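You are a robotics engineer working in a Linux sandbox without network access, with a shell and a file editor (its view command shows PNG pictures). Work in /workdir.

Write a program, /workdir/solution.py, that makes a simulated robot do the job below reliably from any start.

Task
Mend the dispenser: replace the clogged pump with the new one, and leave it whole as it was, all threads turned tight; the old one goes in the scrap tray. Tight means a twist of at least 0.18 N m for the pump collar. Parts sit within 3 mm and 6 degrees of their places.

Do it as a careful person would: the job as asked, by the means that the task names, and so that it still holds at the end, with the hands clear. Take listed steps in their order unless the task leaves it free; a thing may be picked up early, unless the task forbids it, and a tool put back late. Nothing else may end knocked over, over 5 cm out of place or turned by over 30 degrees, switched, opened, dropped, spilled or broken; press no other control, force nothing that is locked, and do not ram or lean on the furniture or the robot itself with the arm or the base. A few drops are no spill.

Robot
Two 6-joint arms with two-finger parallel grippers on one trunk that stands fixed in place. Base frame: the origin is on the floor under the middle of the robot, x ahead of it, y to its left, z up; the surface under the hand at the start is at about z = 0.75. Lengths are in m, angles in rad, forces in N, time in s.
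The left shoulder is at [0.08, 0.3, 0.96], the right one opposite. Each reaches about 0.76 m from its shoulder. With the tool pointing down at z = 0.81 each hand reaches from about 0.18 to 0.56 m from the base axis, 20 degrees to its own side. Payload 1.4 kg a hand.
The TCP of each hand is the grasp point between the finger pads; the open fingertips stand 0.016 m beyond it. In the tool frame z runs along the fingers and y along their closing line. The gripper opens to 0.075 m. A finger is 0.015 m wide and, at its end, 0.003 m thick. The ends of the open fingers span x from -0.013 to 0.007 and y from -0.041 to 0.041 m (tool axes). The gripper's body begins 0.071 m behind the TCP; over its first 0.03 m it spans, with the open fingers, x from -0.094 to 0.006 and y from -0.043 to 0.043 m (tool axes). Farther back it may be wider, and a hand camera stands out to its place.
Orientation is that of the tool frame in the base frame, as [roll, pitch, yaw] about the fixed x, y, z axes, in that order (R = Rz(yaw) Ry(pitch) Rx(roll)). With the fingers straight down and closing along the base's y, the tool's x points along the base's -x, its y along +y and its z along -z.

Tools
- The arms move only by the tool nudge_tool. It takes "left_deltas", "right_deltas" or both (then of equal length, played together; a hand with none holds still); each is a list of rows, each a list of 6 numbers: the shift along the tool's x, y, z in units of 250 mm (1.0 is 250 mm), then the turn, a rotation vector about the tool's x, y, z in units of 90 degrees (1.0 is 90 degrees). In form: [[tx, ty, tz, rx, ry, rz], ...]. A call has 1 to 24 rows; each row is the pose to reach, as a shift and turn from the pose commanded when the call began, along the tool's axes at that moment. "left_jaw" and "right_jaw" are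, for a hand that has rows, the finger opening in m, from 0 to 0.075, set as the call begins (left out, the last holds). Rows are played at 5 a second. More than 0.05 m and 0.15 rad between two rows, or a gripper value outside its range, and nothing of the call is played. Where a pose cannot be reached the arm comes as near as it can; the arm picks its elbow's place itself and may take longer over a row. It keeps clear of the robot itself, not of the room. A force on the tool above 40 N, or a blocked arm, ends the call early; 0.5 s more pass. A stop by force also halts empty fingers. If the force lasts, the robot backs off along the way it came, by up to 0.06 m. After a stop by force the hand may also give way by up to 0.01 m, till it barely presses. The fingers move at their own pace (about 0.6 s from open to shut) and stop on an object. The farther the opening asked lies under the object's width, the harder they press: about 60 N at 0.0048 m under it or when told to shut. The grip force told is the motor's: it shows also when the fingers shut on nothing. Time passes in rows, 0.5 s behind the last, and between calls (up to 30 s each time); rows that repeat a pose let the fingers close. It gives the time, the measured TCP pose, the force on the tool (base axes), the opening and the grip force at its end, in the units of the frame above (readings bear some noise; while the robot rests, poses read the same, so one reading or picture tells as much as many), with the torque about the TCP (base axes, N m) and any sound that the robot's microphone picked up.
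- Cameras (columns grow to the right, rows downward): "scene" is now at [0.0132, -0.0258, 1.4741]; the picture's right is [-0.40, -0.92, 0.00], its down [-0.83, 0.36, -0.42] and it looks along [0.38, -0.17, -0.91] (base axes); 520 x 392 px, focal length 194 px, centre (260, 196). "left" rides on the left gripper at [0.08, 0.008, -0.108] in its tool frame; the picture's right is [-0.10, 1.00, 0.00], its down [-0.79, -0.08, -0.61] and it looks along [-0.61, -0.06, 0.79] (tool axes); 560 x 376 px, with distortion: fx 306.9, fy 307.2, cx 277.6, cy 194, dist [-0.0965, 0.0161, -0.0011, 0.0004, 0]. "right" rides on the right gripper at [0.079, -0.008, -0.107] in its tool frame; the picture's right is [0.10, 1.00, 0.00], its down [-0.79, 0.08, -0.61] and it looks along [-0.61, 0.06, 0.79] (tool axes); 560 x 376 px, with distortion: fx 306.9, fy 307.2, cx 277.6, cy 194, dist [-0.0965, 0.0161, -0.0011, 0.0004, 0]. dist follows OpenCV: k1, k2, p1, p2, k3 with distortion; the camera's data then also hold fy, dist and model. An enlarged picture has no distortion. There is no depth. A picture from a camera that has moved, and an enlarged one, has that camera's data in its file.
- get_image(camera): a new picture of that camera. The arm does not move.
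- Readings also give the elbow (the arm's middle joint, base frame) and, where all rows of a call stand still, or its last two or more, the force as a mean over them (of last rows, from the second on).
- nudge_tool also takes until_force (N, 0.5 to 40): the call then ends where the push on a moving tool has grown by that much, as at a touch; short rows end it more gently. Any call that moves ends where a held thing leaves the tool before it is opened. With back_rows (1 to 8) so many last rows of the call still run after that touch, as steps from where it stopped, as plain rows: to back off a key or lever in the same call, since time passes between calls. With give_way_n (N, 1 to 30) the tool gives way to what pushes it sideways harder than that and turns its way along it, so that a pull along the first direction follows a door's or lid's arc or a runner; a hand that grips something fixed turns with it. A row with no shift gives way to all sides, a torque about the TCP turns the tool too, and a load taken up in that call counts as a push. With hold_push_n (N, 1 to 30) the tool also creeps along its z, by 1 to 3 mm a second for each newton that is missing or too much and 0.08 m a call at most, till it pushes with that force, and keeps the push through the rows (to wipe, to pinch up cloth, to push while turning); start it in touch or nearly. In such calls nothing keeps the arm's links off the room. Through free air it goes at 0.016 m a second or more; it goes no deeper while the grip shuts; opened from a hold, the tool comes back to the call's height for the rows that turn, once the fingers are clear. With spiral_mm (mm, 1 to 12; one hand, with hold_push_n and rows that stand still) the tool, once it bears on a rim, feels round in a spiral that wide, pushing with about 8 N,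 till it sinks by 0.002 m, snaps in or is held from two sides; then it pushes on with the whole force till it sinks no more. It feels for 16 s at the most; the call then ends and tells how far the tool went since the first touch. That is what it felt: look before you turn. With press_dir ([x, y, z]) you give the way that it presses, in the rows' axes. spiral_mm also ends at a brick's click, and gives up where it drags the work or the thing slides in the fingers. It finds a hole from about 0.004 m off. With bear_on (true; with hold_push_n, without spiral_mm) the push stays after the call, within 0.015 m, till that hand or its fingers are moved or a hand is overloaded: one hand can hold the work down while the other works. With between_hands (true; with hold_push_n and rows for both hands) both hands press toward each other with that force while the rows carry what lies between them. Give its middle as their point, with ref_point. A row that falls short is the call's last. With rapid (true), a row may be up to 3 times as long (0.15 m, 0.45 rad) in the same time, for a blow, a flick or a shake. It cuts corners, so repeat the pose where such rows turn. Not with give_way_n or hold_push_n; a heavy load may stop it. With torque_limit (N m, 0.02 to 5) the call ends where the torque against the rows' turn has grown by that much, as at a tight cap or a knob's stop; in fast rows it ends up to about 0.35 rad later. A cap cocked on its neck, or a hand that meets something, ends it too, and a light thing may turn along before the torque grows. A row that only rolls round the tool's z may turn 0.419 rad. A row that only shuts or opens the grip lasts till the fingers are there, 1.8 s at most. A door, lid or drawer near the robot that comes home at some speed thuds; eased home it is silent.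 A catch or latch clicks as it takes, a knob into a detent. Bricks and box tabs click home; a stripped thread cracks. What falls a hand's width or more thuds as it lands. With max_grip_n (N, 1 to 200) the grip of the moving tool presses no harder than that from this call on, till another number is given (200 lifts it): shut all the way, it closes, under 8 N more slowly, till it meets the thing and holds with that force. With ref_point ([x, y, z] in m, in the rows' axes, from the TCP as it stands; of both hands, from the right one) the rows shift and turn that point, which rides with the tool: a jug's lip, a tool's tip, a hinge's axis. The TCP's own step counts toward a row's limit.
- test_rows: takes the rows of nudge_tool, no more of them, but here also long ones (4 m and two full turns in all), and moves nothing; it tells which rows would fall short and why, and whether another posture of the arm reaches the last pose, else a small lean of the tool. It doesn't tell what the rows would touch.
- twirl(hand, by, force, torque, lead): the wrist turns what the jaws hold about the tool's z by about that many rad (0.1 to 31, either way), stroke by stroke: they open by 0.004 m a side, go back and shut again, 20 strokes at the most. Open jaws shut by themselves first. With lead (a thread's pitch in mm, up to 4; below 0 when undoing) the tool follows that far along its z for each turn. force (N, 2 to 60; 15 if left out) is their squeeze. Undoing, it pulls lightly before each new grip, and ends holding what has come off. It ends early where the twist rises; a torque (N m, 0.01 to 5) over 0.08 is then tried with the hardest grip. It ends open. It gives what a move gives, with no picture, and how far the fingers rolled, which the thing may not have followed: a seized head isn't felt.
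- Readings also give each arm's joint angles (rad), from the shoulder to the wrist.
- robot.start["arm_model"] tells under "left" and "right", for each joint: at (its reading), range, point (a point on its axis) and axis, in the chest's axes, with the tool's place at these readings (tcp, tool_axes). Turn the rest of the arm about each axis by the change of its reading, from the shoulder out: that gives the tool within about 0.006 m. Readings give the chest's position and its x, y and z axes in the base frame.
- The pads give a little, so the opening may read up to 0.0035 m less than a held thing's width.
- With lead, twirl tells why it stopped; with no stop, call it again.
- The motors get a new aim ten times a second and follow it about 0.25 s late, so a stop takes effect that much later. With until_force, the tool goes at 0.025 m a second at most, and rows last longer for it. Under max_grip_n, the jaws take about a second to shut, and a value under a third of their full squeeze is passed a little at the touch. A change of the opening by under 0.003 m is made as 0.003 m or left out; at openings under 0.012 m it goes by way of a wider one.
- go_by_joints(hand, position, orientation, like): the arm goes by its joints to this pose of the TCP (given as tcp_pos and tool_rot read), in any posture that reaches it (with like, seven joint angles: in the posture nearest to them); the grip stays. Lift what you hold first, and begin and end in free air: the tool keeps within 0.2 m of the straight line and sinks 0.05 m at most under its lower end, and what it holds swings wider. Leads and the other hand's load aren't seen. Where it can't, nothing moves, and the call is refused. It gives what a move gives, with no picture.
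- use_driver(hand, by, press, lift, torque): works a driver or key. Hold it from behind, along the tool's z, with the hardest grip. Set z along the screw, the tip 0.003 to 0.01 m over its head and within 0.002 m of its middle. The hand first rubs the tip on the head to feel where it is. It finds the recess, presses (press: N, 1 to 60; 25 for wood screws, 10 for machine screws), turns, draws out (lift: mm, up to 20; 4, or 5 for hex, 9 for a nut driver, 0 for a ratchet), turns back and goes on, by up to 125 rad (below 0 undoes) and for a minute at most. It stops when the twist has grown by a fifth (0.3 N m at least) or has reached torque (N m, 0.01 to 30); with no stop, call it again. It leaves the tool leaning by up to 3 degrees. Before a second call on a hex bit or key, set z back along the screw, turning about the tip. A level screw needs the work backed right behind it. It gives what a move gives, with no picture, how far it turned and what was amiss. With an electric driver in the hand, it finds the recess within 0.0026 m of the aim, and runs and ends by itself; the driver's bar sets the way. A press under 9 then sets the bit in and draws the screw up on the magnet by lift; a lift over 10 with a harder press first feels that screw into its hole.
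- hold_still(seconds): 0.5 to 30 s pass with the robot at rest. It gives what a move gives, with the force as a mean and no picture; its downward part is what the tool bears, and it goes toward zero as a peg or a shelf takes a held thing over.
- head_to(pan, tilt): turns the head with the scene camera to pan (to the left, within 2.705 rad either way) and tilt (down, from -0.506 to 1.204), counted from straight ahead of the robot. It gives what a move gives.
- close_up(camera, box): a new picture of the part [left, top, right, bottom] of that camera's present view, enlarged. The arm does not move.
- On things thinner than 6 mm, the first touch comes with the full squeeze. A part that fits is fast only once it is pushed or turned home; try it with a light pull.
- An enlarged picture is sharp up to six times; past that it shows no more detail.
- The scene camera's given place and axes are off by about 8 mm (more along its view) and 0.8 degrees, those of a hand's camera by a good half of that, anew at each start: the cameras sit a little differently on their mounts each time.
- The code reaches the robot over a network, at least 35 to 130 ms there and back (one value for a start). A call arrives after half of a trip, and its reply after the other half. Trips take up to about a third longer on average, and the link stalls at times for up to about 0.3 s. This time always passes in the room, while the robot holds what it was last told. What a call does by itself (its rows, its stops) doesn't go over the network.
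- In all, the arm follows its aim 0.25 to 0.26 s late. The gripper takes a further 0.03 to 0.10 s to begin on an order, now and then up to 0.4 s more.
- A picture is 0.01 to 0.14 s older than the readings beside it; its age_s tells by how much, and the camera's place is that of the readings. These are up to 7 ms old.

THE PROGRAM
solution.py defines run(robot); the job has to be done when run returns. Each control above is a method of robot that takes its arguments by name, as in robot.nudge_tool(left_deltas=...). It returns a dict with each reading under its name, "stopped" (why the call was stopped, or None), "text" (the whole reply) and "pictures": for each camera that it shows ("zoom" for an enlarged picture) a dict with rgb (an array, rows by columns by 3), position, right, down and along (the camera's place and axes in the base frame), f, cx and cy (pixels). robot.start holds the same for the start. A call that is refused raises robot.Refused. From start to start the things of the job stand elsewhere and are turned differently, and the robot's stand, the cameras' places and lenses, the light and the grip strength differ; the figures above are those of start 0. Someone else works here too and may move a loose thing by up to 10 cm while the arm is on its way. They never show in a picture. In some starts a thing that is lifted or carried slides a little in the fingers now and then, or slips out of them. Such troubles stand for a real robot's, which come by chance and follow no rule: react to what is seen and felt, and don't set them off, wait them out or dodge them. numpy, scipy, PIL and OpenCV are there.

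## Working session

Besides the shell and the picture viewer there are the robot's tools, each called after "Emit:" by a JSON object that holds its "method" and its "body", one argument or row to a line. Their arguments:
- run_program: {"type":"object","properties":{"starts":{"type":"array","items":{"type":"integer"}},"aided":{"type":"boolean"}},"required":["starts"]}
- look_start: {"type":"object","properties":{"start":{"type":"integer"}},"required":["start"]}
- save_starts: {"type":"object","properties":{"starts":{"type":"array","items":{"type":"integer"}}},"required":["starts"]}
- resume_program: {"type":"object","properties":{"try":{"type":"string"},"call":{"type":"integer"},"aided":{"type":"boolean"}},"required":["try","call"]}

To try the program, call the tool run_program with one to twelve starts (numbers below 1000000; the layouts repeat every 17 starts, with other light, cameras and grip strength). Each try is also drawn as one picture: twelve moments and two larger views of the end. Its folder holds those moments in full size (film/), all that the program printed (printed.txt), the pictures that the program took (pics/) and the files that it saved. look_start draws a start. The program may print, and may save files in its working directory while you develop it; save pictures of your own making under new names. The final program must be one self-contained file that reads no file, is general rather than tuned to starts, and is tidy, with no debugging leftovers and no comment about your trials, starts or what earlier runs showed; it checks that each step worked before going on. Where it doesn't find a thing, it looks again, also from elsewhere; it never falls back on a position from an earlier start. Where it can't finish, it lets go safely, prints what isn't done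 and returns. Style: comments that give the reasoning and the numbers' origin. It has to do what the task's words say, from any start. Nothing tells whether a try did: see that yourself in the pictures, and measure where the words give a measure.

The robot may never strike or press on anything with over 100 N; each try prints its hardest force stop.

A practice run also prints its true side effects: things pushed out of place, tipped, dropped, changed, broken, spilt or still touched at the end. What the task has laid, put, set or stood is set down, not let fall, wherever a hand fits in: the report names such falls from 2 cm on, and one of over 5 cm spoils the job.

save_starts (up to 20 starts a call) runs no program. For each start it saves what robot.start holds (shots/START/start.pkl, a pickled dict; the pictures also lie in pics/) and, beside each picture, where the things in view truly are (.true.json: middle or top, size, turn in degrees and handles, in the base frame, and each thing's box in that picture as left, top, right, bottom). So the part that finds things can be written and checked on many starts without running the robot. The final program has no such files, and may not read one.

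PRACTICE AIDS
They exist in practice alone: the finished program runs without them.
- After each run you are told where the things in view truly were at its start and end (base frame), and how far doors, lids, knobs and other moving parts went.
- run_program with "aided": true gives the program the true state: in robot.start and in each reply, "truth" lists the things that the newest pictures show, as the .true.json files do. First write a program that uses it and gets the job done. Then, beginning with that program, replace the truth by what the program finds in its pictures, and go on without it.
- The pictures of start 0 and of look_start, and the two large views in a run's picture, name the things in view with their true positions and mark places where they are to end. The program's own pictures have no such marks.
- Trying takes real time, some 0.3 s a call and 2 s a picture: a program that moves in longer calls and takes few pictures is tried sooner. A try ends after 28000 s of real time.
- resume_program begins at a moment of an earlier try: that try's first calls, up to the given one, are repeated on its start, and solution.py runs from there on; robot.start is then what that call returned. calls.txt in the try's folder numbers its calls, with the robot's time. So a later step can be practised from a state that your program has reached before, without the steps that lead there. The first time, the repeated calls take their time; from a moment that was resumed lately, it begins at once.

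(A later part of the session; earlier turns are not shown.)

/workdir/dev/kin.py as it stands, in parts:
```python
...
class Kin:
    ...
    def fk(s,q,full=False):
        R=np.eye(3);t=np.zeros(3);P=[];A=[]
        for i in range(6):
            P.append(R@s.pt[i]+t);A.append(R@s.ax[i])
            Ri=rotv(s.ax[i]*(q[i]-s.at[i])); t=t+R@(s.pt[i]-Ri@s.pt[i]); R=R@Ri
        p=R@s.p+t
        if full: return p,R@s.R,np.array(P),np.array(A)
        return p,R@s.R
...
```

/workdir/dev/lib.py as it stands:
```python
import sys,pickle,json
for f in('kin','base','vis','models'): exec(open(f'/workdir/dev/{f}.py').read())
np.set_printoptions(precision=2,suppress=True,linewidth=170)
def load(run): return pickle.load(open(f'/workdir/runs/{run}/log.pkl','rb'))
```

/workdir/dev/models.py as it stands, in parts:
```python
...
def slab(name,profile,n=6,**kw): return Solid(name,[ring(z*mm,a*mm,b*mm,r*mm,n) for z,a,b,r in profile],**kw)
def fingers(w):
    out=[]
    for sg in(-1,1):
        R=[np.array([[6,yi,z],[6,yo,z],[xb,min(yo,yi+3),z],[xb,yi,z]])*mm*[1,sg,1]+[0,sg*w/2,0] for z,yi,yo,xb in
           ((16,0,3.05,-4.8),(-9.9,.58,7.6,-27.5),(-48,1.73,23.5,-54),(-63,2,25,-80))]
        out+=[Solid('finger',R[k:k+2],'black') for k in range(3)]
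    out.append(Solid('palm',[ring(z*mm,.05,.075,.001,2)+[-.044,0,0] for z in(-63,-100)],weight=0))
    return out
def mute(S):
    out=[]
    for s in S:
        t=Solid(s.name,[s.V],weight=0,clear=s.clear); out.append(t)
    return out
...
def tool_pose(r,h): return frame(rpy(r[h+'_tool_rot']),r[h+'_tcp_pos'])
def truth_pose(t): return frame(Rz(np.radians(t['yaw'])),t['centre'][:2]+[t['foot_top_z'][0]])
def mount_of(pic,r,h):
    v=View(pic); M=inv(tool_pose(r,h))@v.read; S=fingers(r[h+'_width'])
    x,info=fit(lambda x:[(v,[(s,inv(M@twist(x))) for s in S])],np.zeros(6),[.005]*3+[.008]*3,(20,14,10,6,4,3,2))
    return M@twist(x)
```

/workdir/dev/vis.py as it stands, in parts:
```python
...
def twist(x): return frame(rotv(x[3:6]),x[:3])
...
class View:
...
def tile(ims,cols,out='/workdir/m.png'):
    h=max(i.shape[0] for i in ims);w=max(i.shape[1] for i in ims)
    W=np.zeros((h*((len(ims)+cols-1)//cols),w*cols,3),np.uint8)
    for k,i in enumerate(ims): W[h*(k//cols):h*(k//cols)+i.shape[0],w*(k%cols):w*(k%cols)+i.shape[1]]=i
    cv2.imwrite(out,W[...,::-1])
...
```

```bash
cd /workdir/dev; cat > a5.py <<'EOF'
from lib import *
from scipy.optimize import least_squares
for run in('006_start1','006_start6'):
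  out,model=pickle.load(open(run+'.pkl','rb'))
  for h in('left','right'):
    K=Kin(model[h],np.array([0,0,.96])); O=[o for o in out if o[0]==h and o[4]>0.55]
    Js=[];G=[]
    for o in O:
        q=np.array(o[1][h+'_joint angles'])[[0,1,3,4,5,6]]; p,R,P,A=K.fk(q,True)
        Js.append(np.vstack([R.T@np.cross(A,p-P).T,R.T@A.T]))
        cm=[(P[1]+P[2])/2,(P[2]+P[3])/2,P[4],p+R@[-.035,0,-.1]]; ms=[1.4,1.,.7,.8]; st=[1,2,3,5]
        G.append(np.array([sum(m*9.8*np.cross(c-P[i],[0,0,-1])@A[i] for c,m,s in zip(cm,ms,st) if s>=i) for i in range(6)]))
    for name,sag,tl in(('offsets',0,0),('+sag',1,0),('+sag+tool',1,1)):
        def res(x,raw=False):
            r=[]
            for o,J,g in zip(O,Js,G):
                e=o[2]-J@(x[:6]+sag*x[6:12]*g)-tl*x[12:18]
                C=o[3]*25+np.diag([.0005**2]*3+[.002**2]*3)
                r.append(e if raw else np.linalg.solve(np.linalg.cholesky(C),e))
            return np.array(r) if raw else np.r_[np.concatenate(r),x/np.r_[[.05]*6,[.01,.005,.005,.02,.02,.02],[.005]*3,[.05]*3]]
        s=least_squares(res,np.zeros(18),loss='soft_l1',x_scale=.01); e=res(s.x,True)
        print(run,h,name,round(s.cost,1),'dq',np.degrees(s.x[:6]),'sag',np.degrees(s.x[7:12]),'tool',s.x[12:15]*1e3,np.degrees(s.x[15:]),'\n      med res',np.median(abs(e[:,:3]),0)*1e3,np.degrees(np.median(abs(e[:,3:]),0)))
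print(np.array(G)[[0,3,7]], np.sqrt(np.diag(O[0][3]))*1e3)
EOF
python3 a5.py
```

```text
006_start1 left offsets 35.5 dq [ 1.17 -3.54  3.43 -5.11 -1.41 -1.55] sag [0. 0. 0. 0. 0.] tool [0. 0. 0.] [0. 0. 0.] 
      med res [3.   3.72 8.58] [0.9  1.1  1.36]
006_start1 left +sag 24.6 dq [ 1.1  -5.4   4.21 -4.89 -1.49 -1.63] sag [ 0.26 -0.15 -0.02  2.27  0.  ] tool [0. 0. 0.] [0. 0. 0.] 
      med res [3.67 3.76 6.44] [1.19 1.17 1.36]
006_start1 left +sag+tool 19.2 dq [ 0.86 -4.21  3.57 -4.66 -1.58 -0.6 ] sag [ 0.22 -0.1  -0.64  0.66  0.  ] tool [ 2.63 -1.3  -7.4 ] [-0.36  0.28  0.96] 
      med res [2.12 2.76 2.33] [1.01 1.19 0.96]
006_start1 right offsets 12.7 dq [-0.85  0.51  0.08  1.09  0.57  2.94] sag [0. 0. 0. 0. 0.] tool [0. 0. 0.] [0. 0. 0.] 
      med res [2.31 0.79 3.71] [0.11 0.15 0.22]
006_start1 right +sag 9.1 dq [-0.82  0.77  0.37  1.03  0.62  3.03] sag [-0.07 -0.05  0.36  1.43 -0.  ] tool [0. 0. 0.] [0. 0. 0.] 
      med res [1.31 0.94 2.25] [0.26 0.24 0.21]
006_start1 right +sag+tool 5.5 dq [-0.72  1.52  0.15  1.17  0.51  1.67] sag [-0.11 -0.03 -0.18  0.29 -0.  ] tool [ 1.64  0.5  -3.75] [ 0.46 -0.15  1.48] 
      med res [0.7  0.79 0.98] [0.32 0.31 0.31]
006_start6 left offsets 27.5 dq [ 0.38 -2.06  1.97 -2.32 -1.11 -0.06] sag [0. 0. 0. 0. 0.] tool [0. 0. 0.] [0. 0. 0.] 
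      med res [2.67 1.22 4.48] [0.49 0.42 0.47]
006_start6 left +sag 21.5 dq [ 0.34 -3.14  2.5  -2.51 -1.16 -0.12] sag [ 0.13 -0.06  0.21  2.21 -0.01] tool [0. 0. 0.] [0. 0. 0.] 
      med res [2.23 1.21 3.86] [0.41 0.52 0.49]
006_start6 left +sag+tool 13.2 dq [ 0.04 -1.87  2.12 -2.42 -1.61 -0.06] sag [ 0.11 -0.04 -0.42  0.81 -0.01] tool [ 1.19 -0.94 -7.05] [-0.62 -0.05  0.29] 
      med res [1.72 1.48 1.76] [0.37 0.7  0.37]
006_start6 right offsets 7.7 dq [-0.39  0.07  0.43  0.42 -0.16 -2.13] sag [0. 0. 0. 0. 0.] tool [0. 0. 0.] [0. 0. 0.] 
      med res [2.08 0.89 3.72] [0.5  0.46 0.5 ]
006_start6 right +sag 4.0 dq [-0.33  0.02  0.77  0.16 -0.03 -1.99] sag [-0.03 -0.05  0.45  0.66  0.  ] tool [0. 0. 0.] [0. 0. 0.] 
      med res [1.85 0.69 2.51] [0.32 0.3  0.38]
006_start6 right +sag+tool 2.3 dq [-0.43  0.55  0.47  0.14 -0.22 -1.06] sag [-0.05 -0.    0.25  0.16  0.  ] tool [ 0.74 -0.18 -3.23] [ 0.49 -0.08 -1.  ] 
      med res [1.31 0.45 0.78] [0.15 0.33 0.37]
[[ 0.    8.24  5.68  0.74  0.   -0.  ]
 [ 0.    7.51  5.44  0.72 -0.01  0.  ]
 [ 0.    6.76  3.46  1.42  0.15  0.  ]] [ 2.24  1.44  1.7   6.75  9.68 11.45]
```

```bash
cd /workdir/dev; cat > a6.py <<'EOF'
from lib import *
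import copy
for run in('006_start1','006_start6'):
  L=load(run); T=L[0]['truth']; out,model=pickle.load(open(run+'.pkl','rb'))
  Tb,Ts,Tg=[truth_pose(T[n]) for n in('hand wash dispenser','scrap tray','green spares tray')]
  SC=[slab('scrap',[(0,91.7,56.7,8),(17,95,60,10),(18,94.5,59.5,10)],colour='red',weight=.3)];GR=[slab('green',[(0,51.4,51.4,8),(14.5,55,55,10)],colour='green',weight=.3),slab('block',[(3,20,20,1),(86,20,20,1)],weight=.1)]
  FI=mute(fingers(.075))
  for hi,h in enumerate(('left','right')):
    M=mount_of(L[hi]['pic'],L[hi]['r'],h); K=Kin(model[h],np.array([0,0,.96]))
    ids=[k for k,o in enumerate(out) if o[0]==h and o[4]>0.6]; V=[View(L[2+k]['pic']) for k in ids]; f0=V[0].f
    def sc(x):
        o=[]
        for i,k in enumerate(ids):
            v=copy.copy(V[i]); v.f=f0*(1+x[0]); v.c=V[i].c+100*x[1:3]; Ci=inv(tool_pose(out[k][1],h)@twist(x[3+6*i:9+6*i])@M)
            o.append((v,[(s,Ci@Tb) for s in BODY+LABEL+TOP]+[(s,Ci@Ts) for s in SC]+[(s,Ci@Tg) for s in GR]+[(s,inv(M)) for s in FI]))
        return o
    x,info=fit(sc,np.r_[0,0,0,np.concatenate([out[k][2] for k in ids])],np.r_[.05,.0001,.0001,np.tile([.015]*3+[.06]*3,len(ids))],(8,6,4,3,2,2,2))
    print(run,h,'df %',x[0]*100,x[1:3]*100,np.sqrt(info['cov'][0,0])*100,f0,L[hi]['pic']['dist'],info['good'])
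EOF
python3 a6.py; python3 -c "
import json
for s in range(8): print([ (lambda j:(j['f'],j['cx'],j['cy'],j.get('dist',[0])[0]))(json.load(open(f'/workdir/shots/{s}/pics/000_{c}.json'))) for c in ('left','right','scene')])"
```

```text
006_start1 left df % -0.8711627625895131 [ 0. -0.] 1.0886763046831784 306.9 [-0.1   0.02 -0.    0.    0.  ] 0.6974760042659083
006_start1 right df % -2.0557086573998995 [0. 0.] 1.2816954236391647 306.9 [-0.1   0.02 -0.    0.    0.  ] 0.6937869822485208
006_start6 left df % -0.6826076046780624 [ 0. -0.] 0.7935664918091787 306.9 [-0.1   0.02 -0.    0.    0.  ] 0.696100278551532
006_start6 right df % -2.2479856491101864 [-0.  0.] 1.110805787432415 306.9 [-0.1   0.02 -0.    0.    0.  ] 0.6705225368966893
[(306.9, 277.6, 194.0, -0.0965), (306.9, 277.6, 194.0, -0.0965), (194.5, 260.0, 196.0, 0)]
[(306.9, 277.6, 194.0, -0.0965), (306.9, 277.6, 194.0, -0.0965), (254.2, 260.0, 196.0, 0)]
[(306.9, 277.6, 194.0, -0.0965), (306.9, 277.6, 194.0, -0.0965), (266.1, 260.0, 196.0, 0)]
[(306.9, 277.6, 194.0, -0.0965), (306.9, 277.6, 194.0, -0.0965), (242.4, 260.0, 196.0, 0)]
[(306.9, 277.6, 194.0, -0.0965), (306.9, 277.6, 194.0, -0.0965), (213.3, 260.0, 196.0, 0)]
[(306.9, 277.6, 194.0, -0.0965), (306.9, 277.6, 194.0, -0.0965), (199.7, 260.0, 196.0, 0)]
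[(306.9, 277.6, 194.0, -0.0965), (306.9, 277.6, 194.0, -0.0965), (207.2, 260.0, 196.0, 0)]
[(306.9, 277.6, 194.0, -0.0965), (306.9, 277.6, 194.0, -0.0965), (241.9, 260.0, 196.0, 0)]
```

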